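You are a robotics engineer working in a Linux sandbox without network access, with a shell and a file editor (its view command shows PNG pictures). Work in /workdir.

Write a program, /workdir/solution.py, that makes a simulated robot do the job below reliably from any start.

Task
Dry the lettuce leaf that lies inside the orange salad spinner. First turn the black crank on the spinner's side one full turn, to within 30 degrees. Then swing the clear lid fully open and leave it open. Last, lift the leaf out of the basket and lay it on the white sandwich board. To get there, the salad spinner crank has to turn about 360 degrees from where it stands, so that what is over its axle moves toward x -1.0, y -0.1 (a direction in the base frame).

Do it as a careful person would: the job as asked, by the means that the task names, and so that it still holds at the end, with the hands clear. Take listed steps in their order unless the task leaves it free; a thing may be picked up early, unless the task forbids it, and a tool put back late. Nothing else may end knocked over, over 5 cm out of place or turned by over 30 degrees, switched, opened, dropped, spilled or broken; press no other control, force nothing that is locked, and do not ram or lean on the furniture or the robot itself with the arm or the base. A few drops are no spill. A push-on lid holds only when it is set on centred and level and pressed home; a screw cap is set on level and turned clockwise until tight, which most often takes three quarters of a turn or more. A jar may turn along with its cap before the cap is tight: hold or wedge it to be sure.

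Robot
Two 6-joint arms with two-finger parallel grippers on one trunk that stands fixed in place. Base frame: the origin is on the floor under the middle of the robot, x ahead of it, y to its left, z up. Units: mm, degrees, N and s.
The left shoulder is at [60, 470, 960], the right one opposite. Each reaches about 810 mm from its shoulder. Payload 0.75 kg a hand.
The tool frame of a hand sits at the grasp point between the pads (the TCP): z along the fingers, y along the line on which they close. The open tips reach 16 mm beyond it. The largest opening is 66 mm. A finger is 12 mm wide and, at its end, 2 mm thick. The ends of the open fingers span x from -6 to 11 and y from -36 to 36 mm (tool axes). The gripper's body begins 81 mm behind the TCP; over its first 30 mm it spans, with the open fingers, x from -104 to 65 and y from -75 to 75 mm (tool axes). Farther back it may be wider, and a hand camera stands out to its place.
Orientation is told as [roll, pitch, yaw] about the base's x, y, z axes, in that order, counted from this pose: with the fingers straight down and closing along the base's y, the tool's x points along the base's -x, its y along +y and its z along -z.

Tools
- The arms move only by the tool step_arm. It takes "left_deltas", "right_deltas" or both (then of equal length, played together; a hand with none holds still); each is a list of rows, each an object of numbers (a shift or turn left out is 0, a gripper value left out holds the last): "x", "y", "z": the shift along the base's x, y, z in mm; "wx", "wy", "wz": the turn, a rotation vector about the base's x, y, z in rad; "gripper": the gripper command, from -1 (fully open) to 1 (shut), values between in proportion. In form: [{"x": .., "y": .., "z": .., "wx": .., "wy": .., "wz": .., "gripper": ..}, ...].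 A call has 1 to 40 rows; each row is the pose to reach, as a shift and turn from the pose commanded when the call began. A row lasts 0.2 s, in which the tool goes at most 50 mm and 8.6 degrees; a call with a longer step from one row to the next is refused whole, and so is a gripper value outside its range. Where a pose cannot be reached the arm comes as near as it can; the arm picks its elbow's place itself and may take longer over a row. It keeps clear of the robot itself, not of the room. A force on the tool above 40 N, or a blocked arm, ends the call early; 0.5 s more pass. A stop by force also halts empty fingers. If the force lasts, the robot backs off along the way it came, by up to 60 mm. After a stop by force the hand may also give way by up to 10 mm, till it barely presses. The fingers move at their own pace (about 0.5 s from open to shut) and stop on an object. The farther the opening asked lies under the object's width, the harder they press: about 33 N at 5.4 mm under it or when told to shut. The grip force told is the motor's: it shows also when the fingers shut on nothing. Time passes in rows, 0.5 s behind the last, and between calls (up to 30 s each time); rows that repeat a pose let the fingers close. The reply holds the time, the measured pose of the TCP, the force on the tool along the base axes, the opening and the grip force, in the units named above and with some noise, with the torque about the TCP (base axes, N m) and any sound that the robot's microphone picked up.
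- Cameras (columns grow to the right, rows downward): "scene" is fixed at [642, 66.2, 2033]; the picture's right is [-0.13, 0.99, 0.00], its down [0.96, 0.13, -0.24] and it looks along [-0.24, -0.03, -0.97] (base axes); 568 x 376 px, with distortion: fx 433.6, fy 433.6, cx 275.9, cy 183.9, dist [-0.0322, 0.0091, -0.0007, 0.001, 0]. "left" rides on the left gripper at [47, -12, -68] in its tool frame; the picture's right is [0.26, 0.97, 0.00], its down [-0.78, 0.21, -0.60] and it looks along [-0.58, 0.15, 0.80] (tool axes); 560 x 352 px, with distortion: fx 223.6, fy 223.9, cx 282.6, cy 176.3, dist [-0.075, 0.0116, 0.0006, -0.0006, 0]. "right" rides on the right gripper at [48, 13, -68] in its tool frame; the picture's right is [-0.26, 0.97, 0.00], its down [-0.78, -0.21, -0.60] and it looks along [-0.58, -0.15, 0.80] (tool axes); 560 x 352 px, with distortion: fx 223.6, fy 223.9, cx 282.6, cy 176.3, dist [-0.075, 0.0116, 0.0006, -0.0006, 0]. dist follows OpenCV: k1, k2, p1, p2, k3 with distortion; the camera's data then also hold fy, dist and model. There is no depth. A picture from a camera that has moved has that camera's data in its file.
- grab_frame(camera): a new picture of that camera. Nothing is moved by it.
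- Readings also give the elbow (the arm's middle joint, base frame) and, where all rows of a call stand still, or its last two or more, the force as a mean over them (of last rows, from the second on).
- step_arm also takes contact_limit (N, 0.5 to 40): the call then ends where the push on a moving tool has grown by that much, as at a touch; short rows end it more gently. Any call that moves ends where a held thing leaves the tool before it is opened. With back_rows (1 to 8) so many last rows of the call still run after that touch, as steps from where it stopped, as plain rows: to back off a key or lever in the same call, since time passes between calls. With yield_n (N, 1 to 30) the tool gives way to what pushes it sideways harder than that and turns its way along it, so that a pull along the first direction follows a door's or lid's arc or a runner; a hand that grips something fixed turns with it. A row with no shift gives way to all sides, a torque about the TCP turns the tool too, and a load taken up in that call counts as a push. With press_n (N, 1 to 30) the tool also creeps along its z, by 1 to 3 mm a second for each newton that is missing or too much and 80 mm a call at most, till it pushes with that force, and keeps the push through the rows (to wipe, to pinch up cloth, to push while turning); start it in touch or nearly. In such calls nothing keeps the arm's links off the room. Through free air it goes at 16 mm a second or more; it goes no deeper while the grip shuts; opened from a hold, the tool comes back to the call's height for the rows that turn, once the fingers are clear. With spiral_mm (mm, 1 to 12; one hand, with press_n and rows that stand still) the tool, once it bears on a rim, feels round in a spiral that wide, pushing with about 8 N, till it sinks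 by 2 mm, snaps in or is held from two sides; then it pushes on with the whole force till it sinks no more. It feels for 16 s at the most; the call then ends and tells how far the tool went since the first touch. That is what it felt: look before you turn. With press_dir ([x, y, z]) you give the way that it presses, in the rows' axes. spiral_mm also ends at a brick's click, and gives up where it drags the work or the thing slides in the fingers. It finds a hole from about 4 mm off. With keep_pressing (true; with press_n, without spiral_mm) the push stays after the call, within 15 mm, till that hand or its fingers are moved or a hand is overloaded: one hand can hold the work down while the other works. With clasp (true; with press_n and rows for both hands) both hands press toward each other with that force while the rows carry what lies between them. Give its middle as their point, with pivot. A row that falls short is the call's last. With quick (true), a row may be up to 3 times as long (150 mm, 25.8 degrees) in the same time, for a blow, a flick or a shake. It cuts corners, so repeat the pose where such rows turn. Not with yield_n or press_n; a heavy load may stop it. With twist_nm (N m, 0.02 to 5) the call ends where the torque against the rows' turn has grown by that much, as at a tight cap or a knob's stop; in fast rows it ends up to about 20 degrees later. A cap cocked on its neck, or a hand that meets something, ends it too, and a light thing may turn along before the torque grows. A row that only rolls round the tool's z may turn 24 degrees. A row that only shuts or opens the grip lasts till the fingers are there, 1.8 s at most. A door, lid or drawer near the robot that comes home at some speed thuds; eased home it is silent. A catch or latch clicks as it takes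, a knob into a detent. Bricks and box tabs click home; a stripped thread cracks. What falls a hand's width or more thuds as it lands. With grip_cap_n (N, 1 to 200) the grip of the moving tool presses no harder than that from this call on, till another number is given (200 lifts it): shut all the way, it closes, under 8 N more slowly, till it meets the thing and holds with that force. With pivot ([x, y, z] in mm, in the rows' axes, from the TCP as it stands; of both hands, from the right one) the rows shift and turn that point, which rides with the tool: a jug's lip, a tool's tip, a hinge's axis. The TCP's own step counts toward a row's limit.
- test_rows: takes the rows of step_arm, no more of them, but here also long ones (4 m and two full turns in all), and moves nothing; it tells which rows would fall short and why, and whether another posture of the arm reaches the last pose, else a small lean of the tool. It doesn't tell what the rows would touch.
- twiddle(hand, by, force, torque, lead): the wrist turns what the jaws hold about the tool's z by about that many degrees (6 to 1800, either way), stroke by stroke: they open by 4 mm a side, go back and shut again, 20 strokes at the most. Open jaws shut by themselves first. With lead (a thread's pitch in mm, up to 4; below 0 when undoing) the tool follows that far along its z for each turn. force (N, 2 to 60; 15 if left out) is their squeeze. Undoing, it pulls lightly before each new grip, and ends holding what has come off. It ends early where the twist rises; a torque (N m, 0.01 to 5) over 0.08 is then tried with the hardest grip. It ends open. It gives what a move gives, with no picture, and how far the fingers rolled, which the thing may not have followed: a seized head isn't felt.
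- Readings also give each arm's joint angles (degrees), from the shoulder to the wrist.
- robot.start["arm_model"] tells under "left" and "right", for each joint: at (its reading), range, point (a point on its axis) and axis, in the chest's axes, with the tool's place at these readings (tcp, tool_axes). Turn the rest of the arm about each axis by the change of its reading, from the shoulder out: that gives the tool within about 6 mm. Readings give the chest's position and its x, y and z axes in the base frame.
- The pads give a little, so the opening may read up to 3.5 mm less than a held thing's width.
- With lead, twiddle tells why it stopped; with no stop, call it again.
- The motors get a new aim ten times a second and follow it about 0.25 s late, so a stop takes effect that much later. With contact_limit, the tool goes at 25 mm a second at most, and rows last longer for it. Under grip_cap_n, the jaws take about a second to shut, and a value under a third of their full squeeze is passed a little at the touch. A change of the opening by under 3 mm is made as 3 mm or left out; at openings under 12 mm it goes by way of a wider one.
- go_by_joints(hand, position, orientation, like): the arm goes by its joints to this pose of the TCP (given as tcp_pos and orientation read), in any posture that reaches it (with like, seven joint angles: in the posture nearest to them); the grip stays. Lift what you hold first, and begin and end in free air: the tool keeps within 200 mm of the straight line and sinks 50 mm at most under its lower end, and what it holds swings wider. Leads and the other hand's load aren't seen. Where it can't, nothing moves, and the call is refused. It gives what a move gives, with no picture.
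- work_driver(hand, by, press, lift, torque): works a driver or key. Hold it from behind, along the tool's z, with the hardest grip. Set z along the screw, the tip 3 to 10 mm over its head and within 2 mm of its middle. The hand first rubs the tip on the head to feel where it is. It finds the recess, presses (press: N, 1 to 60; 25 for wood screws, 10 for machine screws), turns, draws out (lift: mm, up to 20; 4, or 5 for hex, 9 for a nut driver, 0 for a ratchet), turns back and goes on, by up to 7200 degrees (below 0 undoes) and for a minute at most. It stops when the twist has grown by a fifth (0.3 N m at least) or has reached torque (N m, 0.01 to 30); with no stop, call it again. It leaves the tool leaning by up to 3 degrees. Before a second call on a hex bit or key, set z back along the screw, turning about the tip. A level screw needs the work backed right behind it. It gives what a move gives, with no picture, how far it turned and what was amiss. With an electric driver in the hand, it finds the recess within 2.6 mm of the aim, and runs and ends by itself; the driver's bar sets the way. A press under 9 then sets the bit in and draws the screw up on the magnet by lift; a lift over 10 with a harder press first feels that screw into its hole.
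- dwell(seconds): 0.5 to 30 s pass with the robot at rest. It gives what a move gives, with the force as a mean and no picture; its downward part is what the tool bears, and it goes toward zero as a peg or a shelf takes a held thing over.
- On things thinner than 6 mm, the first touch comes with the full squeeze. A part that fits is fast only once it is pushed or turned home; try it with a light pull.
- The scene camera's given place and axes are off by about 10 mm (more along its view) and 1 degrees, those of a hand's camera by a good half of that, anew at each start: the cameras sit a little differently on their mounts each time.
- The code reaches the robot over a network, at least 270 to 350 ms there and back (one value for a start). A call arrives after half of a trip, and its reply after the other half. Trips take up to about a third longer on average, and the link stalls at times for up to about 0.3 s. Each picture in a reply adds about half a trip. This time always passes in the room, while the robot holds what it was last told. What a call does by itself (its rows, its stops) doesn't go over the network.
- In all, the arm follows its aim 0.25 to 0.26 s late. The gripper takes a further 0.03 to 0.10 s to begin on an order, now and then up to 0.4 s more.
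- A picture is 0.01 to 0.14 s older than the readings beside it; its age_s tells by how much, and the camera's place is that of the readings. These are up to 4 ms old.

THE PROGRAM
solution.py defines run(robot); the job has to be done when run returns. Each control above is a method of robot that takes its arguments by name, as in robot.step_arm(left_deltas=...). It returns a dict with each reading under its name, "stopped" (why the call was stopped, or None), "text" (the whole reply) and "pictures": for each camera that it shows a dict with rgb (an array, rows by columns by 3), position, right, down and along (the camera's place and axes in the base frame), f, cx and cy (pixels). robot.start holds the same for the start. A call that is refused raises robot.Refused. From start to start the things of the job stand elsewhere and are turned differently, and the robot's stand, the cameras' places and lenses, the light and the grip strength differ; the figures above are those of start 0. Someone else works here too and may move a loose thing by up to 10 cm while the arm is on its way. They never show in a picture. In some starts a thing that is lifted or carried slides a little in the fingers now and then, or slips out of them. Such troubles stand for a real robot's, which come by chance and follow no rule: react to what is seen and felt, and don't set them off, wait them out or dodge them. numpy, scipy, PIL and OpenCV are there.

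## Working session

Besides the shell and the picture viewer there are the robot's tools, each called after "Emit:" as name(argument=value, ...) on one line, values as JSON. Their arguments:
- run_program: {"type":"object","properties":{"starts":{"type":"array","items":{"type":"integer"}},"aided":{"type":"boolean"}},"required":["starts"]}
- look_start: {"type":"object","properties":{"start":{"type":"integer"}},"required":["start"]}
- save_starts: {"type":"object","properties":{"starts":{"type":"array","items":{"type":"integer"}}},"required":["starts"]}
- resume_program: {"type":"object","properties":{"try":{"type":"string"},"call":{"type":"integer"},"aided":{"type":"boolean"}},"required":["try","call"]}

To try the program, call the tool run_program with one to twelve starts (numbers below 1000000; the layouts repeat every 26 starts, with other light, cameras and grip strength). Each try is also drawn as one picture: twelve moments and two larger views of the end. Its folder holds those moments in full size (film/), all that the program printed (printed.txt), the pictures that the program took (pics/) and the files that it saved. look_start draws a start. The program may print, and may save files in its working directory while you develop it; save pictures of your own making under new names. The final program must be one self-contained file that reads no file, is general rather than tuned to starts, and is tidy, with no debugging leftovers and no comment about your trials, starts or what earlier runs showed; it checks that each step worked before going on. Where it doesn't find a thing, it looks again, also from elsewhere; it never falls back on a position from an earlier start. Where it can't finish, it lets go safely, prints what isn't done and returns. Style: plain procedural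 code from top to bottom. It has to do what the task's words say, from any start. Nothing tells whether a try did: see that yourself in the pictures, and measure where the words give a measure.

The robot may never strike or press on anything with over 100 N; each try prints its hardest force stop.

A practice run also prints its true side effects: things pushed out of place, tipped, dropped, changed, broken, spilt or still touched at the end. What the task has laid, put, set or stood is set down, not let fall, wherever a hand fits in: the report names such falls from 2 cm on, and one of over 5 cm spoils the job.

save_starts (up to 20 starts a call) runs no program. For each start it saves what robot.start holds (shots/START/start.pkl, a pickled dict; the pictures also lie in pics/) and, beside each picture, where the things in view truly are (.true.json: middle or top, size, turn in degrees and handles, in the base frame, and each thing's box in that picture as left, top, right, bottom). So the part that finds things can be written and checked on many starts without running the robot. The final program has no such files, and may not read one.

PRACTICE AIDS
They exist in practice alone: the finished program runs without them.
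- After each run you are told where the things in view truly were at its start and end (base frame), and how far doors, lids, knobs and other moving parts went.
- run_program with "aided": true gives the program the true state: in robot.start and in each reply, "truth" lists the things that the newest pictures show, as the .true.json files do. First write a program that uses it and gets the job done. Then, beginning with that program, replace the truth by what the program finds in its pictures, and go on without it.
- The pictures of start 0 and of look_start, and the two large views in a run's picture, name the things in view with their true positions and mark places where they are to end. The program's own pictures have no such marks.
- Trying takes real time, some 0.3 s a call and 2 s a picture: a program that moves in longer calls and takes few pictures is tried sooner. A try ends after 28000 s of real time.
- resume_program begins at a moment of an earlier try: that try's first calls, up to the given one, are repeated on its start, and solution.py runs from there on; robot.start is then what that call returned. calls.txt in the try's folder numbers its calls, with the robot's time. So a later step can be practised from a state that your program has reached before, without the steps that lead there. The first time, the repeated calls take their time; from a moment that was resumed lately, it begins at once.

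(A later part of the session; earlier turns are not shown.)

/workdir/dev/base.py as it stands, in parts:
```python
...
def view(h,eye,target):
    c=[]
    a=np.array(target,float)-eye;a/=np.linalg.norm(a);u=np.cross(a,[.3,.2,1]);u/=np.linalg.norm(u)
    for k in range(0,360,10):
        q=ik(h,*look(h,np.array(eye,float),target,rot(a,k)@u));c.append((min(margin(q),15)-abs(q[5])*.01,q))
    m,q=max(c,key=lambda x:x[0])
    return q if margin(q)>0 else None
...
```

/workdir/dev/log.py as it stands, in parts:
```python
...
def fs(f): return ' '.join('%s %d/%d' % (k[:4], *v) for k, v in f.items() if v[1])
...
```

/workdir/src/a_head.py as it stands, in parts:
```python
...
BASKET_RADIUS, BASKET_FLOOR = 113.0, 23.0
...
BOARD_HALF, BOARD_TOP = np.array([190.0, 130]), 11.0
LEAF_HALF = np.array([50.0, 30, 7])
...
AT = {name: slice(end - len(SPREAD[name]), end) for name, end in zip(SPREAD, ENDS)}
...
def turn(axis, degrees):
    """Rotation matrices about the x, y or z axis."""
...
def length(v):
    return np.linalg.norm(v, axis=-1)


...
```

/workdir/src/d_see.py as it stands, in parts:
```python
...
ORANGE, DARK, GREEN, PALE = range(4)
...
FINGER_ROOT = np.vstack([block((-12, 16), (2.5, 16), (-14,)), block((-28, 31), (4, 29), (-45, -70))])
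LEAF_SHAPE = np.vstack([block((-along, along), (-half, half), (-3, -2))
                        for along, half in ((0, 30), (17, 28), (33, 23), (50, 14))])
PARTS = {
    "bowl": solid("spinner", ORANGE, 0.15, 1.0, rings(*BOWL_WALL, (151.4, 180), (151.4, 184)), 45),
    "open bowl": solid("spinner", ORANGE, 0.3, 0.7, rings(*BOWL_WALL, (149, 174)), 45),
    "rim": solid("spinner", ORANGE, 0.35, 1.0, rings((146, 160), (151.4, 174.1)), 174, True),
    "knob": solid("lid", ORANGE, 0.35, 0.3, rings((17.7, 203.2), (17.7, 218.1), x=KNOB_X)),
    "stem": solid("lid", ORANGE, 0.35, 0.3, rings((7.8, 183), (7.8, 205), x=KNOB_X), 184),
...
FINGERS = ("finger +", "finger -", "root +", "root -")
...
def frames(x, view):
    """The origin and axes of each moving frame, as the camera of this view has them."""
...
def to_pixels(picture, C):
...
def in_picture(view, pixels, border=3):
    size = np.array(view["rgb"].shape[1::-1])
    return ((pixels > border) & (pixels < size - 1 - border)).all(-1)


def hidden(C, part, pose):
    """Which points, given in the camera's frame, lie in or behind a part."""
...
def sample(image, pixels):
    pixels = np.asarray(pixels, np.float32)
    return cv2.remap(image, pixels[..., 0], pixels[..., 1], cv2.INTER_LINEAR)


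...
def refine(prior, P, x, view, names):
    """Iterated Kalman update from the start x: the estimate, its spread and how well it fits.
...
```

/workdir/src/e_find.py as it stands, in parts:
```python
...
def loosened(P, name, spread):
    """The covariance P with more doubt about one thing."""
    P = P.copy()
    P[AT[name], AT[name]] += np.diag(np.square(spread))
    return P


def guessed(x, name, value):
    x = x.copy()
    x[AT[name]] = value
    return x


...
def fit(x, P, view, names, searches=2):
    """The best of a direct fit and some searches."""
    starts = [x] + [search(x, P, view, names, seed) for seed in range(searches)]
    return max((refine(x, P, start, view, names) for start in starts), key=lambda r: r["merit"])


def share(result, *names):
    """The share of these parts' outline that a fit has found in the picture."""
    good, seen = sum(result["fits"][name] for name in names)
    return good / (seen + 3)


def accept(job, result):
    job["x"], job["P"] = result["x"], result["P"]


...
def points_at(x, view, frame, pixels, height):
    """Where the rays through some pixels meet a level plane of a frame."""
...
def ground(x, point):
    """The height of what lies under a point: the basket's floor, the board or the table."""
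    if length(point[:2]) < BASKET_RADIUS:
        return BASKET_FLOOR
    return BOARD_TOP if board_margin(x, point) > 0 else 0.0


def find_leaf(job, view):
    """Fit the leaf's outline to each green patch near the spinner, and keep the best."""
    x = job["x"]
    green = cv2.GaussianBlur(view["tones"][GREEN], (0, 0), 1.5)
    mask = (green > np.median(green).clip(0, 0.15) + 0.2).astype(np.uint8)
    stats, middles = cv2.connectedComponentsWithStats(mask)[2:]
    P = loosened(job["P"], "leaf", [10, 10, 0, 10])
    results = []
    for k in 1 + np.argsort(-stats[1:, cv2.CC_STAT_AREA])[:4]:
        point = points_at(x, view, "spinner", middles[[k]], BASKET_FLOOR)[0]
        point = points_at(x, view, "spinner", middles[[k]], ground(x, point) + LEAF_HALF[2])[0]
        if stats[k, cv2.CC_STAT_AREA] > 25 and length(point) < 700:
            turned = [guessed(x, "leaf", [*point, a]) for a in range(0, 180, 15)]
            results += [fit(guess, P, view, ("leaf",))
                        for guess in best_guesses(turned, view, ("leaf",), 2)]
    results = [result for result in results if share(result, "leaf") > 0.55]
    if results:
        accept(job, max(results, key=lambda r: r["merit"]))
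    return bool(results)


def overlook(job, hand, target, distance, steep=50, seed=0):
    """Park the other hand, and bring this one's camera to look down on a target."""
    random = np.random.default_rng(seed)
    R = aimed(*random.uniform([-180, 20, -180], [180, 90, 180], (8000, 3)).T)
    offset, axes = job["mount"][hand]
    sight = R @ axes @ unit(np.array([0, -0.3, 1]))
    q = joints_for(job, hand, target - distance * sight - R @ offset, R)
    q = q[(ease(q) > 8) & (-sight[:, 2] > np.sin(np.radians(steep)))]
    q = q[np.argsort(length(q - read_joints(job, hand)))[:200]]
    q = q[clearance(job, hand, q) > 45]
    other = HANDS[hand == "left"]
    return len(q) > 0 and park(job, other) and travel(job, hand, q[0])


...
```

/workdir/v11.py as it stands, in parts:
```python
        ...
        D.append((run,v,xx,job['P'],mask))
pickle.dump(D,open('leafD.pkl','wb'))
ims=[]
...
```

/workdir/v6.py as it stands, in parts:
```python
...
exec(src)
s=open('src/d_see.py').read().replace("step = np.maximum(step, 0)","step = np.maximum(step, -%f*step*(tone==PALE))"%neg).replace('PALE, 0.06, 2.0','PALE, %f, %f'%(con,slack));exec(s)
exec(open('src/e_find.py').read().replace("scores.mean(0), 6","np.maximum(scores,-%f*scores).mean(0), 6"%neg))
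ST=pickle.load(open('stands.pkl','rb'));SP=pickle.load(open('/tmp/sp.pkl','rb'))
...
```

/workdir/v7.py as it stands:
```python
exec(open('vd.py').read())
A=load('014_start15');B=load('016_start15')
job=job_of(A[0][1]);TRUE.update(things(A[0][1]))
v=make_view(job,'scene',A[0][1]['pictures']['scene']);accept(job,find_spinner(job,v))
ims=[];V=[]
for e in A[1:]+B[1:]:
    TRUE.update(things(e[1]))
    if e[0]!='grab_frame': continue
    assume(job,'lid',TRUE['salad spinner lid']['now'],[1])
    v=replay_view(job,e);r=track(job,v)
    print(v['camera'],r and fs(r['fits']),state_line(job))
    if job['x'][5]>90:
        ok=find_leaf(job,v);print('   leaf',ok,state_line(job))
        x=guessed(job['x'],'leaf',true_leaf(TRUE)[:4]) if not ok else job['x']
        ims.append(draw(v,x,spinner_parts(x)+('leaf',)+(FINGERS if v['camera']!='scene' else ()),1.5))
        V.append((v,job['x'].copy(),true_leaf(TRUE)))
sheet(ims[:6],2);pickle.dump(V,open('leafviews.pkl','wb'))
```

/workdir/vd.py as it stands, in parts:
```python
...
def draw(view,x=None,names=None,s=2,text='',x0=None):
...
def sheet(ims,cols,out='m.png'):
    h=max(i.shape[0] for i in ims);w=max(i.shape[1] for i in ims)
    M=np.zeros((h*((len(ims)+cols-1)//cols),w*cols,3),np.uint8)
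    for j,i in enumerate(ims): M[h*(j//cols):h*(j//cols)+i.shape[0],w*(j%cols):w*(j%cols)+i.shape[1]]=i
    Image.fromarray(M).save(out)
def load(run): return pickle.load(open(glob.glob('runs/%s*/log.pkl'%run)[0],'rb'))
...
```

View /workdir/m.png

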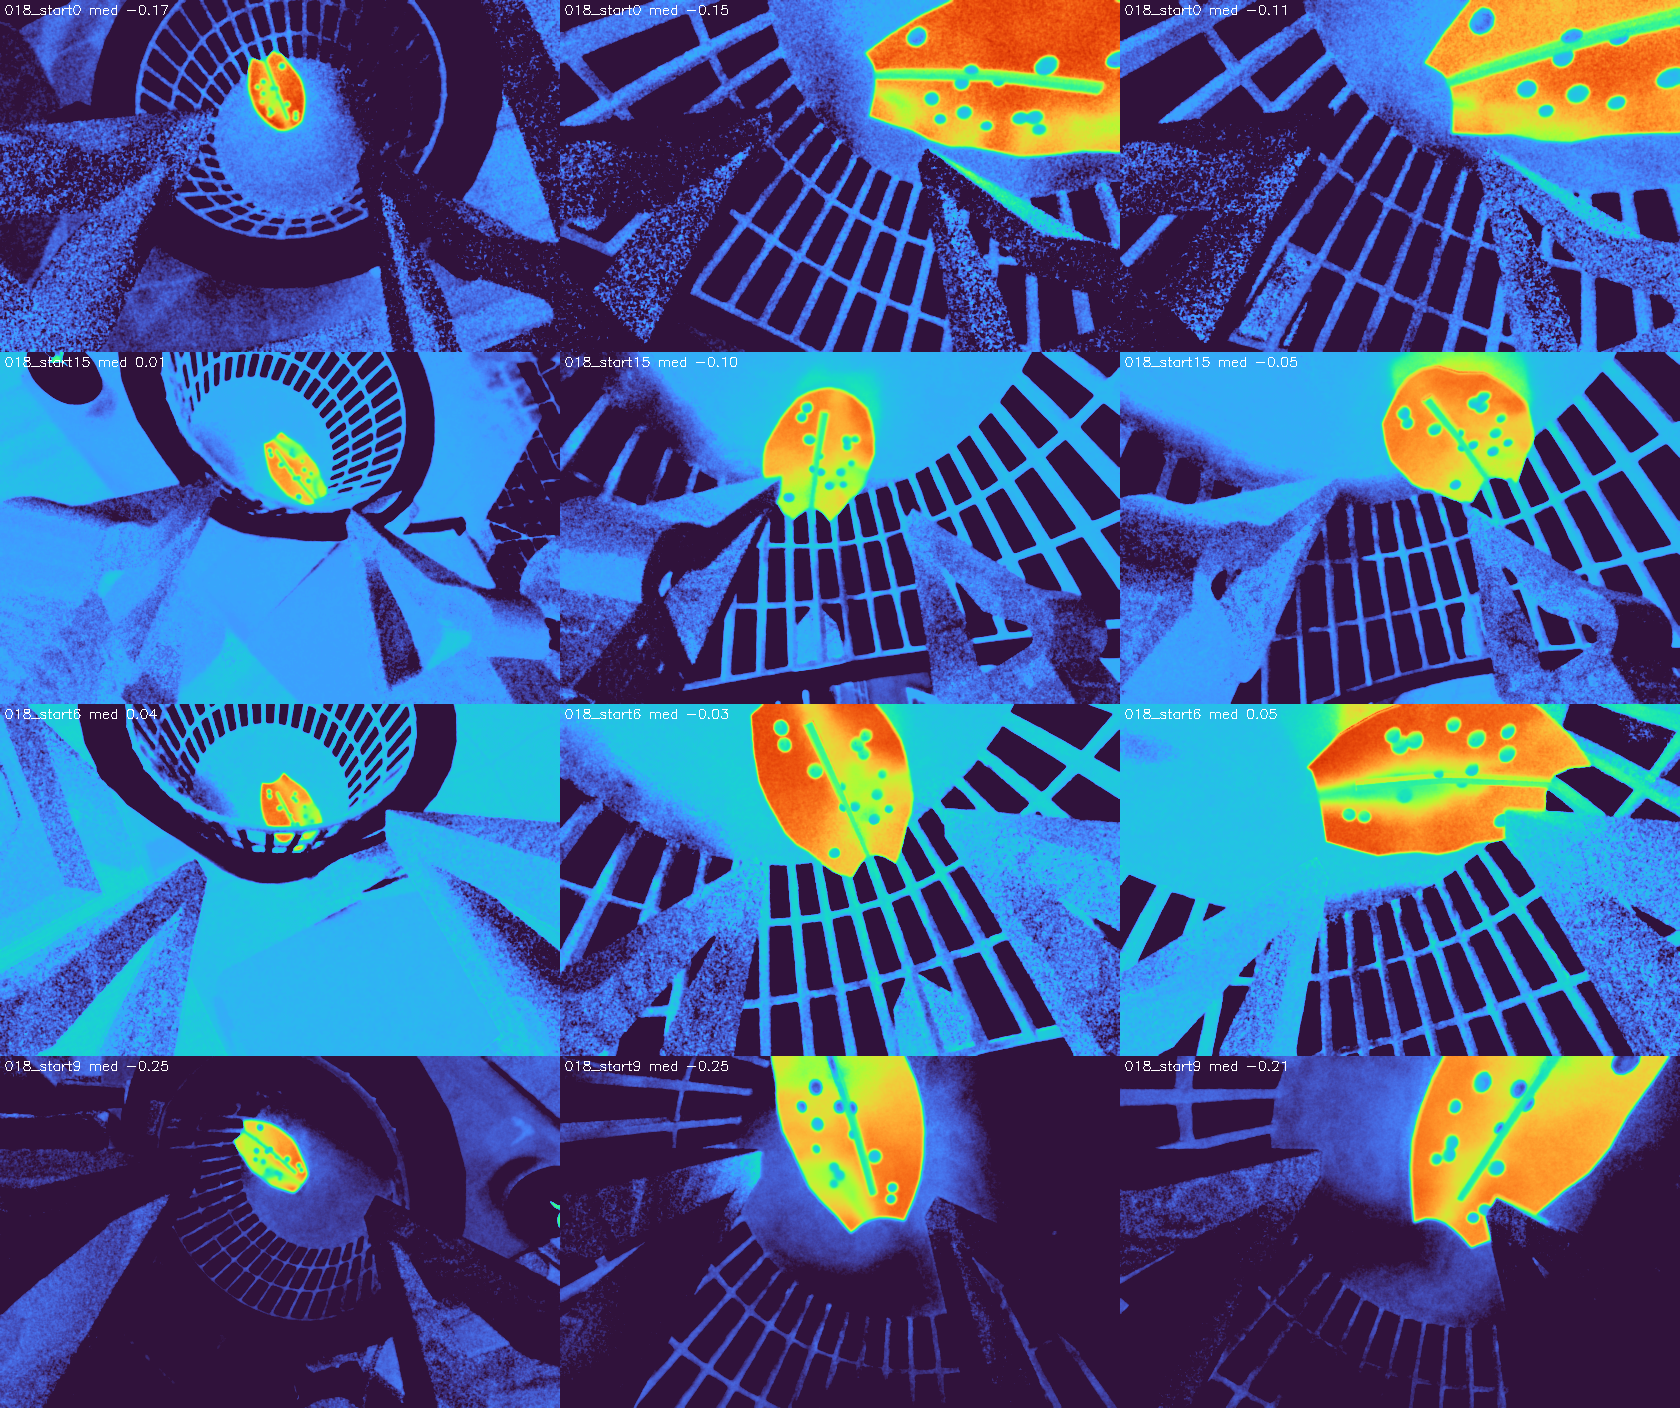

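```bash
cd /workdir && cat > v12.py <<'E'
exec(open('vd.py').read())
from scipy.optimize import least_squares
from scipy.ndimage import map_coordinates,binary_fill_holes,distance_transform_edt as edt
D=pickle.load(open('leafD.pkl','rb'));runs=sorted(set(d[0] for d in D));W=[]
N=9
for run,v,x,P,mask in D:
    m=binary_fill_holes(cv2.morphologyEx(mask,cv2.MORPH_CLOSE,np.ones((5,5))));sd=edt(~m)-edt(m);sd=cv2.GaussianBlur(sd-np.sign(sd)*.5,(0,0),.8)
    F=frames(x,v);eye=-F['leaf'][0]@F['leaf'][1]
    W.append((runs.index(run),v,F,sd,eye))
s=np.linspace(0,1,33)
def curve(th):
    C=th[:N*4].reshape(2,2,N);out=[]
    for k in range(2): out.append(np.c_[th[N*4]+s*(th[N*4+1]-th[N*4]),np.interp(s,np.linspace(0,1,N),C[k,0]),np.interp(s,np.linspace(0,1,N),C[k,1])])
    return np.vstack(out)
u=np.linspace(-1,1,N);w=30-16*u**2
th0=np.r_[w,u*0+8,-w,u*0+8,-50,50,np.zeros(12+4*len(W))]
def vis(th):
    out=[]
    for r,v,F,sd,eye in W:
        C=F['leaf'][0]+curve(th)@F['leaf'][1].T;ok=in_picture(v,to_pixels(v['picture'],C),8)
        for d in ([4,0,0],[-4,0,0],[0,4,0],[0,-4,0]):
            for n in FINGERS: ok&=~hidden(C+d,PARTS[n],F[PARTS[n]['frame']])
        out.append(ok&(abs(eye[1])<0.9*eye[2])&(length(eye)<270))
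    return out
def res(th,ok):
    out=[];c=curve(th);n=th[N*4+2:]
    for k,(r,v,F,sd,eye) in enumerate(W):
        e=n[12+4*k:16+4*k];C=F['leaf'][0]+(c@turn('z',e[3]).T+e[:3]+n[3*r:3*r+3])@F['leaf'][1].T;px=to_pixels(v['picture'],C)
        d=(map_coordinates(sd,px.T[::-1],order=1,mode='nearest')*C[:,2]/224)[ok[k]]/0.7;out.append(d/(1+d*d/4)**.35)
    return np.r_[np.concatenate(out),n[:12]/2,n[12:]/1.2,(th[N*4:N*4+2]-[-50,50])*30,(th[:N*4]-th0[:N*4])/10]
th=th0
for _ in range(2):
    ok=vis(th);r=least_squares(res,th,args=(ok,),diff_step=None,max_nfev=30);th=r.x;print(np.sqrt((r.fun**2).mean()),sum(o.any() for o in ok))
print(th[:N*4].reshape(4,N));print(th[N*4:N*4+2]);print(th[N*4+2:N*4+14].reshape(4,3));print(th[N*4+14:].reshape(-1,4).std(0))
E
python3 v12.py
```

```text
0.7489124334989123 27
0.5757113343095307 27
[[ 18.1  25.4  30.6  33.8  35.   34.   31.1  26.   18.7]
 [ 13.6  12.1   7.4   8.5   9.3   6.4   9.6  12.6  12.3]
 [-20.3 -28.2 -33.1 -35.9 -36.9 -36.5 -33.2 -28.3 -21.1]
 [ 14.2   7.9   7.8   8.6   4.8   5.3   9.4   7.9  10.8]]
[-50.  50.]
[[ 0.5 -0.7  0.9]
 [-0.8  0.4 -0.8]
 [ 0.7 -0.9  1.4]
 [-1.9  0.1 -0.5]]
[0.7 0.5 0.5 0.5]
```

```bash
cd /workdir && python3 - <<'E'
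s=open('src/d_see.py').read()
a=s.index('LEAF_SHAPE =');b=s.index('PARTS = {')
s=s[:a]+'''LEAF_SHAPE = np.array([(50 * u, v * (36 - 16.5 * u**2), 12 * v**2 + 5.5 * u**2 - 5)
                       for u in np.linspace(-1, 1, 9) for v in np.linspace(-1, 1, 5)])
'''+s[b:]
open('src/d_see.py','w').write(s)
E
cat > v13.py <<'E'
exec(open('vd.py').read())
D=pickle.load(open('leafD.pkl','rb'));ims=[]
for run,v,x,P,mask in D:
    t=x[AT['leaf']].copy();job={'x':guessed(x,'leaf',0),'P':P};t0=time.time();ok=find_leaf(job,v)
    e=job['x'][AT['leaf']]-t;e[3]=(e[3]+90)%180-90
    print(run,ok,e,fs(refine(job['x'],job['P'],job['x'],v,('leaf',))['fits']),'%.1f'%(time.time()-t0))
    ims.append(draw(v,job['x'] if ok else x,('leaf',),1,str(ok)))
sheet(ims[1::3],3)
E
python3 v13.py
```

```text
018_start0 True [-3.7 -2.3  0.1 -0.4] leaf 48/59 0.3
018_start0 True [-2.1  1.7 -0.  -0.4] leaf 45/66 0.3
018_start0 True [ 4.3 -0.6 -0.1 -1.5] leaf 45/53 0.3
018_start0 True [2.1 2.  0.  0.9] leaf 56/67 0.6
018_start0 False [-10.9  -9.3 -30.  -88.9] leaf 5/53 0.6
018_start0 False [-13.8  -1.8 -30.  -69.9] leaf 1/51 0.6
018_start0 True [ 2.1 -3.6 -0.2  1.1] leaf 33/50 0.3
018_start0 False [-13.8  -1.8 -30.  -70.9] leaf 3/59 0.6
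018_start0 False [-13.8  -1.8 -30.  -70.9] leaf 1/13 0.3
018_start15 True [0.8 1.1 0.  1.8] leaf 47/59 0.3
018_start15 True [ 0.5  0.1  0.1 -0.4] leaf 52/67 0.3
018_start15 True [ 0.2  0.9 -0.   0.9] leaf 30/42 0.3
018_start15 True [ 0.4  4.1  0.  -4.9] leaf 26/44 0.3
018_start15 True [-0.1  3.8  0.1 -3.3] leaf 29/43 0.3
018_start15 True [ 0.2  5.   0.1 -5.6] leaf 22/38 0.3
018_start15 True [-0.2  3.7  0.2 -2.2] leaf 31/49 0.3
018_start15 True [-0.2  3.4  0.1 -3.7] leaf 30/48 0.3
018_start15 True [ 1.8 -0.2  0.1  0.9] leaf 42/55 0.3
018_start6 True [ 1.   3.2 -0.   0.7] leaf 41/61 0.9
018_start6 True [0.9 0.3 0.1 0.2] leaf 28/36 0.3
018_start6 True [0.8 1.3 0.1 0.4] leaf 37/48 0.3
018_start6 True [ 0.9  4.3 -0.  -4.1] leaf 34/43 0.3
018_start6 True [ 0.8  3.9 -0.1  5.9] leaf 30/44 0.6
018_start6 True [ 1.1  5.8  0.1 -5.6] leaf 24/43 0.3
018_start6 False [  1.3  54.3 -30.   89.3] leaf 1/36 0.6
018_start6 True [1.4 0.3 0.1 0.3] leaf 33/40 0.3
018_start6 True [ 0.8 -1.   0.1 -0.7] leaf 32/39 0.3
018_start9 True [ 1.1 -1.2  0.1 -0.5] leaf 45/59 0.3
018_start9 True [ 2.  -3.1  0.1 -1. ] leaf 44/56 0.3
018_start9 True [ 0.9 -1.1  0.2  0.2] leaf 38/48 0.3
018_start9 True [ 0.6 -0.8  0.1  0.7] leaf 37/40 0.3
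018_start9 True [ 0.4 -0.7  0.1  0.3] leaf 56/65 0.3
018_start9 True [ 0.3 -1.4 -0.   0.5] leaf 43/61 0.4
018_start9 True [ 0.1 -1.8 -0.  -1.4] leaf 54/62 0.4
018_start9 True [ 0.5  2.7 -0.  -4.2] leaf 43/63 0.9
018_start9 True [ 1.1  2.1 -0.   2.6] leaf 47/54 0.3
```

View /workdir/m.png

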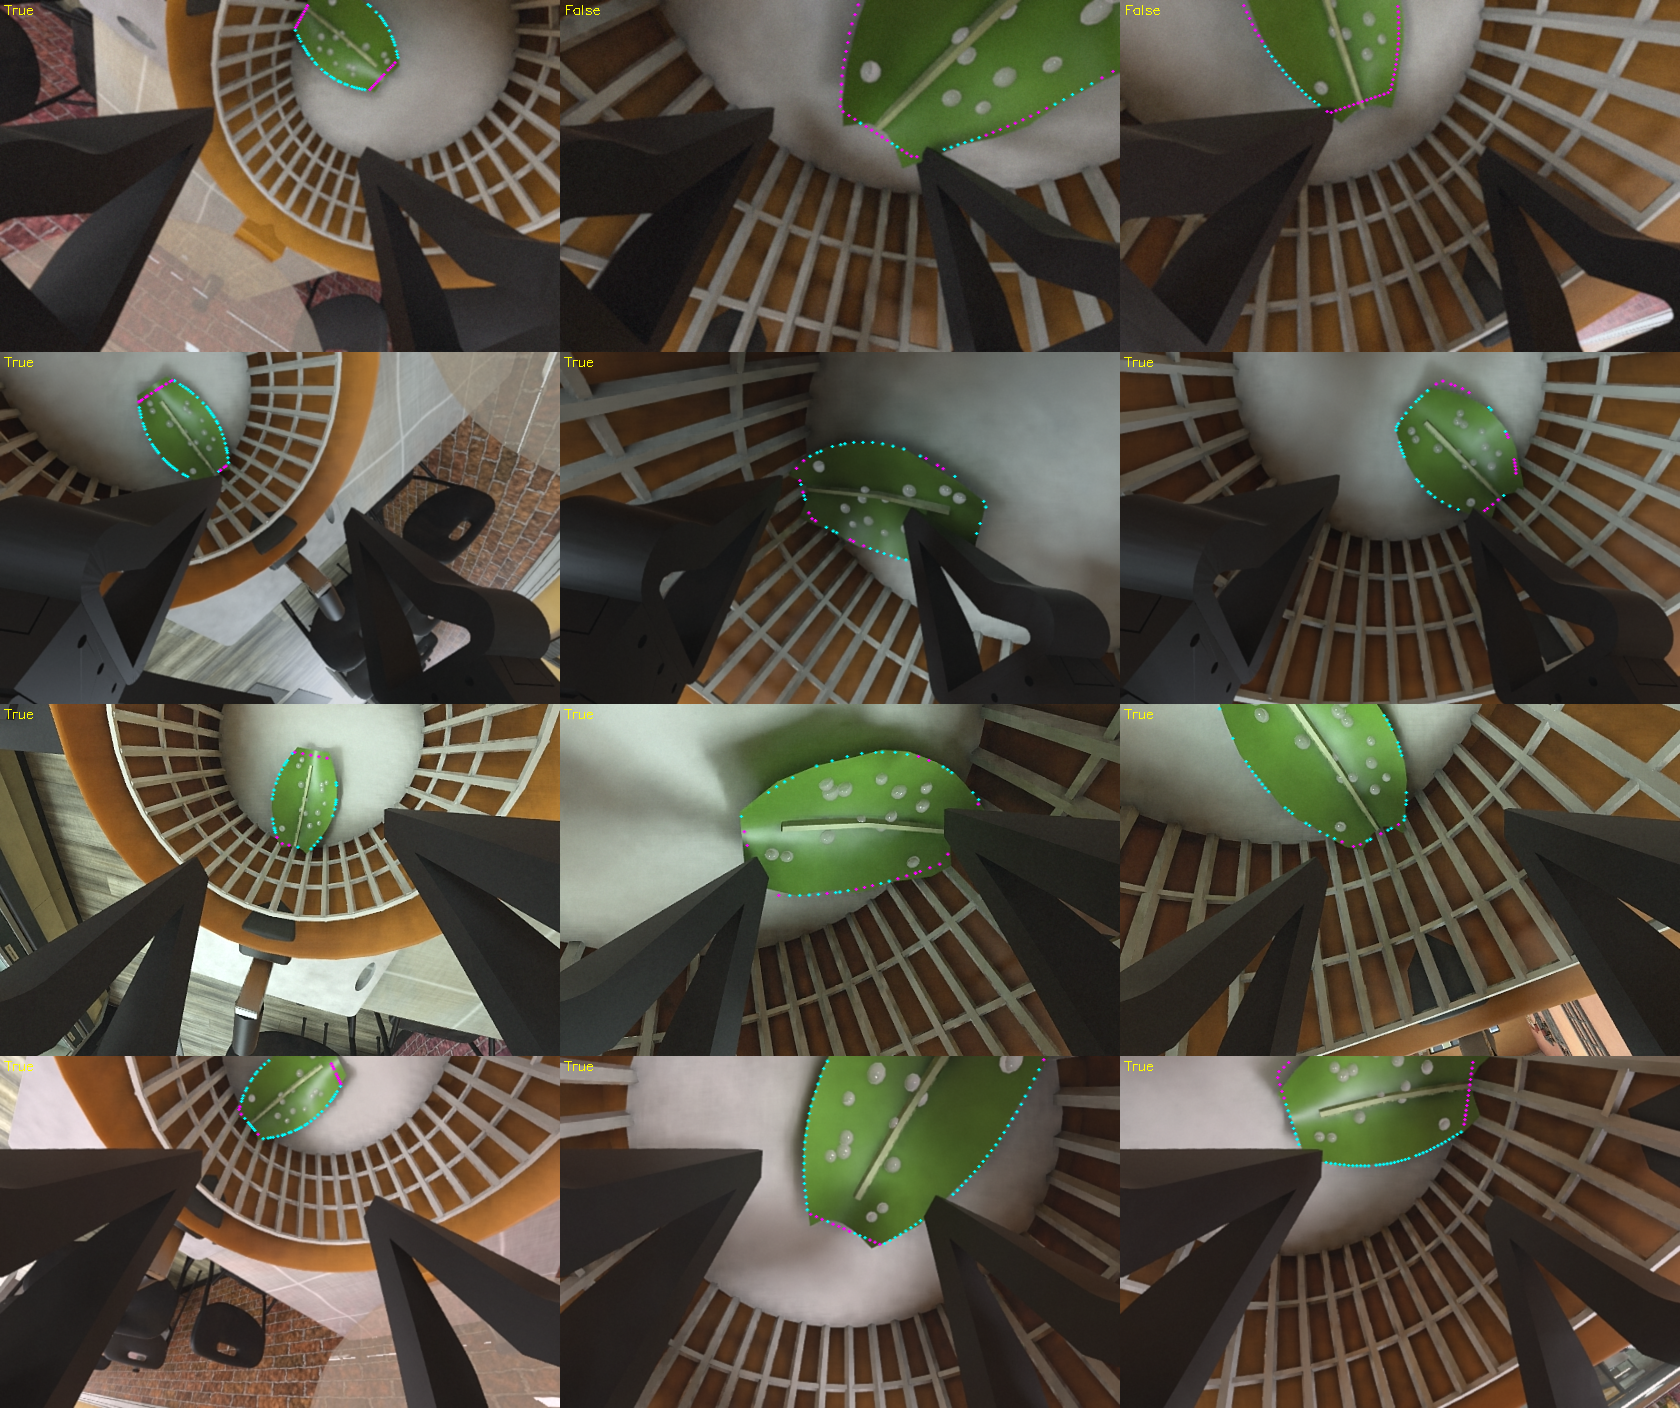

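```bash
cd /workdir && python3 - <<'E'
s=open('src/d_see.py').read()
a=s.index('LEAF_SHAPE =');b=s.index('PARTS = {')
s=s[:a]+'''LEAF_SHAPE = np.array([(55 * u, v * (36 - 19.5 * u**2), 12 * v**2 + 6.5 * u**2 - 5)
                       for u in np.linspace(-1, 1, 9) for v in np.linspace(-1, 1, 5)])
'''+s[b:]
open('src/d_see.py','w').write(s)
s=open('src/e_find.py').read()
a=s.index('def find_leaf(');b=s.index('def overlook(')
s=s[:a]+'''def cover_green(x, view, mask, near):
    """The place and turn, near a point, at which the leaf's shape covers the most green."""
    grid = np.moveaxis(np.mgrid[-105:106:3, -105:106:3, 9:10][..., 0], 0, -1)
    origin, axes = frames(x, view)["spinner"]
    pixels = to_pixels(view["picture"], origin + (near + grid) @ axes.T)
    from_above = np.where(in_picture(view, pixels), sample(mask, pixels) - 0.35, 0)
    covered = []
    for angle in range(0, 180, 10):
        along, across, _ = np.moveaxis(grid @ turn("z", angle), -1, 0)
        shape = (abs(along) < 55) & (abs(across) < 36 - 19.5 * (along / 55)**2)
        covered.append(cv2.filter2D(from_above, -1, 1.0 * shape, borderType=cv2.BORDER_CONSTANT))
    k, i, j = np.unravel_index(np.argmax(covered), np.shape(covered))
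    return np.r_[near[:2] + grid[i, j, :2], near[2], 10 * k]


def find_leaf(job, view):
    """Fit the leaf's outline to each green patch near the spinner, and keep the best."""
    x = job["x"]
    green = cv2.GaussianBlur(view["tones"][GREEN], (0, 0), 1.0)
    mask = (green > np.median(green).clip(0, 0.15) + 0.25).astype(np.uint8)
    mask = cv2.morphologyEx(mask, cv2.MORPH_CLOSE, np.ones((5, 5)))
    stats, middles = cv2.connectedComponentsWithStats(mask)[2:]
    P = loosened(job["P"], "leaf", [6, 6, 0, 8])
    results = []
    for k in 1 + np.argsort(-stats[1:, cv2.CC_STAT_AREA])[:6]:
        for height in (BASKET_FLOOR, BOARD_TOP, 0):
            near = points_at(x, view, "spinner", middles[[k]], height + LEAF_HALF[2])[0]
            if stats[k, cv2.CC_STAT_AREA] > 40 and length(near) < 700:
                place = cover_green(x, view, mask, near)
                if ground(x, place[:3]) == height:
                    results.append(fit(guessed(x, "leaf", place), P, view, ("leaf",)))
    results = [result for result in results if share(result, "leaf") > 0.5]
    if results:
        accept(job, max(results, key=lambda r: r["merit"]))
    return bool(results)


'''+s[b:]
open('src/e_find.py','w').write(s)
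E
sed -i "s/ims\[1::3\]/ims[1::4]/" v13.py; python3 v13.py
sed -i "s/ok=find_leaf(job,v);print('   leaf',ok,state_line(job))/ok=find_leaf(job,v);p,R=read_pose(job,'left');print('   leaf',ok,state_line(job),'in tool',(job['x'][AT['leaf']][:3]-p)@R)/; s/^sheet(ims\[:6\],2);/sheet(ims[1:7],3,'m1.png');/" v7.py; python3 v7.py | grep '  leaf'
```

```text
018_start0 True [-3.9 -0.7  0.1 -0.2] leaf 57/61 0.2
018_start0 True [-2.1  1.6 -0.1 -0.5] leaf 60/62 0.2
018_start0 True [ 3.4  1.5  0.1 -0.9] leaf 46/55 0.4
018_start0 True [1.8 3.1 0.  1. ] leaf 59/68 0.2
018_start0 True [ 1.3 -0.3  0.   0.6] leaf 35/50 0.4
018_start0 True [-1.7 -6.1  0.  -0.5] leaf 35/53 0.4
018_start0 True [ 2.3 -1.5 -0.   0.6] leaf 37/51 0.4
018_start0 True [ 0.4 -4.2 -0.  -0.4] leaf 49/57 0.2
018_start0 True [ 2.2 -1.6 -0.   0.9] leaf 34/35 0.2
018_start15 True [ 0.3 -1.9  0.1  0.4] leaf 54/61 0.2
018_start15 True [0.5 0.  0.  0.2] leaf 61/62 0.2
018_start15 True [-0.1 -0.3  0.2 -0.6] leaf 38/42 0.2
018_start15 True [ 0.  -0.2  0.2 -0.3] leaf 40/44 0.2
018_start15 True [-0.2 -0.5  0.   0.7] leaf 36/45 0.2
018_start15 True [ 0.6 -0.1 -0.1 -1.4] leaf 35/38 0.2
018_start15 True [ 0.1 -0.3  0.1 -0. ] leaf 46/51 0.2
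018_start15 True [ 0.9 -0.9  0.1  0.9] leaf 43/46 0.2
018_start15 True [ 2.  -0.9 -0.   0.7] leaf 59/60 0.2
018_start6 True [0.5 2.  0.  0.3] leaf 49/66 0.6
018_start6 True [0.9 0.3 0.  0.1] leaf 35/38 0.2
018_start6 True [0.7 0.6 0.  0.3] leaf 44/48 0.2
018_start6 True [ 1.1 -0.   0.3  0. ] leaf 39/46 0.2
018_start6 True [ 2.2  0.2  0.3 -1.1] leaf 39/46 0.2
018_start6 True [ 0.6  0.8  0.  -1.3] leaf 37/43 0.2
018_start6 True [ 1.6  0.1  0.1 -0. ] leaf 32/40 0.4
018_start6 True [ 1.  -1.5  0.   0.3] leaf 31/40 0.2
018_start6 True [ 0.7 -0.1  0.1 -0.4] leaf 38/38 0.2
018_start9 True [ 1.1 -0.5  0.1  1. ] leaf 55/59 0.2
018_start9 True [ 1.6 -1.   0.1  0.3] leaf 57/60 0.2
018_start9 True [ 1.2 -1.6  0.   0.3] leaf 43/48 0.2
018_start9 True [ 0.3 -1.4  0.   0.2] leaf 35/39 0.2
018_start9 True [ 0.6 -1.8  0.1  0.3] leaf 55/66 0.2
018_start9 True [ 0.2 -1.3  0.  -0. ] leaf 46/63 0.2
018_start9 True [ 0.6 -2.4  0.   0.3] leaf 47/62 0.2
018_start9 True [ 0.4 -2.3  0.  -0.1] leaf 60/68 0.4
018_start9 True [ 0.8 -1.2  0.   0.5] leaf 52/54 0.2
   leaf False cr -0.4 lid 100.0 | dsp [-7.  -0.1  0.7  0.4] true cr 0.0 lid 100.0 in tool [-202.6 -338.6 -278.9]
   leaf False cr -0.4 lid 100.6 | dsp [-6.9  0.3  0.7  0.3] true cr 0.0 lid 100.0 in tool [-202.6 -338.6 -278.9]
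   leaf True cr -0.4 lid 100.0 leaf [  0.3 -54.8  30.   89.6] | dsp [-5.9  0.3  1.2  0.3] true cr 0.0 lid 100.0 leaf [  0.3 -55.   30.   90.3   0. ] in tool [ 2.8 -0.1 11.3]
   leaf True cr -0.4 lid 100.0 leaf [ -0.2 -55.1  29.9  89.4] | dsp [-5.9  0.3  1.1  0.3] true cr -0.0 lid 100.0 leaf [  0.3 -54.   30.   90.3   0. ] in tool [ 3.4  0.3 10.8]
   leaf False cr -0.4 lid 100.0 leaf [ -0.2 -55.1  29.9  89.4] | dsp [-5.9  0.3  1.1  0.3] true cr -0.0 lid 100.0 leaf [  0.3 -56.   93.   89.3   0. ] in tool [-14.4  -1.2  70.4]
   leaf True cr -0.4 lid 100.0 leaf [  0.  -54.8  30.   90. ] | dsp [-5.9  0.3  1.1  0.3] true cr -0.0 lid 100.0 leaf [  0.3 -54.   30.   90.3   0. ] in tool [25.5 -0.2 18.2]
   leaf True cr -0.4 lid 100.0 leaf [ -0.4 -55.9  30.   89.7] | dsp [-5.9  0.3  1.1  0.3] true cr -0.0 lid 100.0 leaf [  0.3 -54.   30.   90.3   0. ] in tool [26.2  0.1 17.6]
   leaf False cr -0.4 lid 100.0 leaf [ -0.4 -55.9  30.   89.7] | dsp [-5.9  0.3  1.1  0.3] true cr -0.0 lid 100.0 leaf [  1.3 -53.   92.   90.3   0. ] in tool [11.3  0.6 77.1]
   leaf True cr -0.4 lid 100.0 leaf [  0.7 -53.7  30.   90.6] | dsp [-5.9  0.4  1.1  0.3] true cr 0.2 lid 100.0 leaf [  1.3 -54.   31.   91.3   3. ] in tool [20.8 -5.  28.3]
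   leaf True cr -0.4 lid 100.0 leaf [  0.1 -54.6  30.   91.4] | dsp [-5.9  0.4  1.1  0.3] true cr 0.2 lid 100.0 leaf [  0.3 -54.   30.   91.3   1. ] in tool [21.3 -2.8 28.3]
   leaf True cr -0.4 lid 100.0 leaf [  1.7 -55.5  30.   91.3] | dsp [-5.9  0.4  1.1  0.3] true cr 0.3 lid 100.0 leaf [  1.3 -54.   30.   92.3   0. ] in tool [22.8 -2.5 82.6]
```

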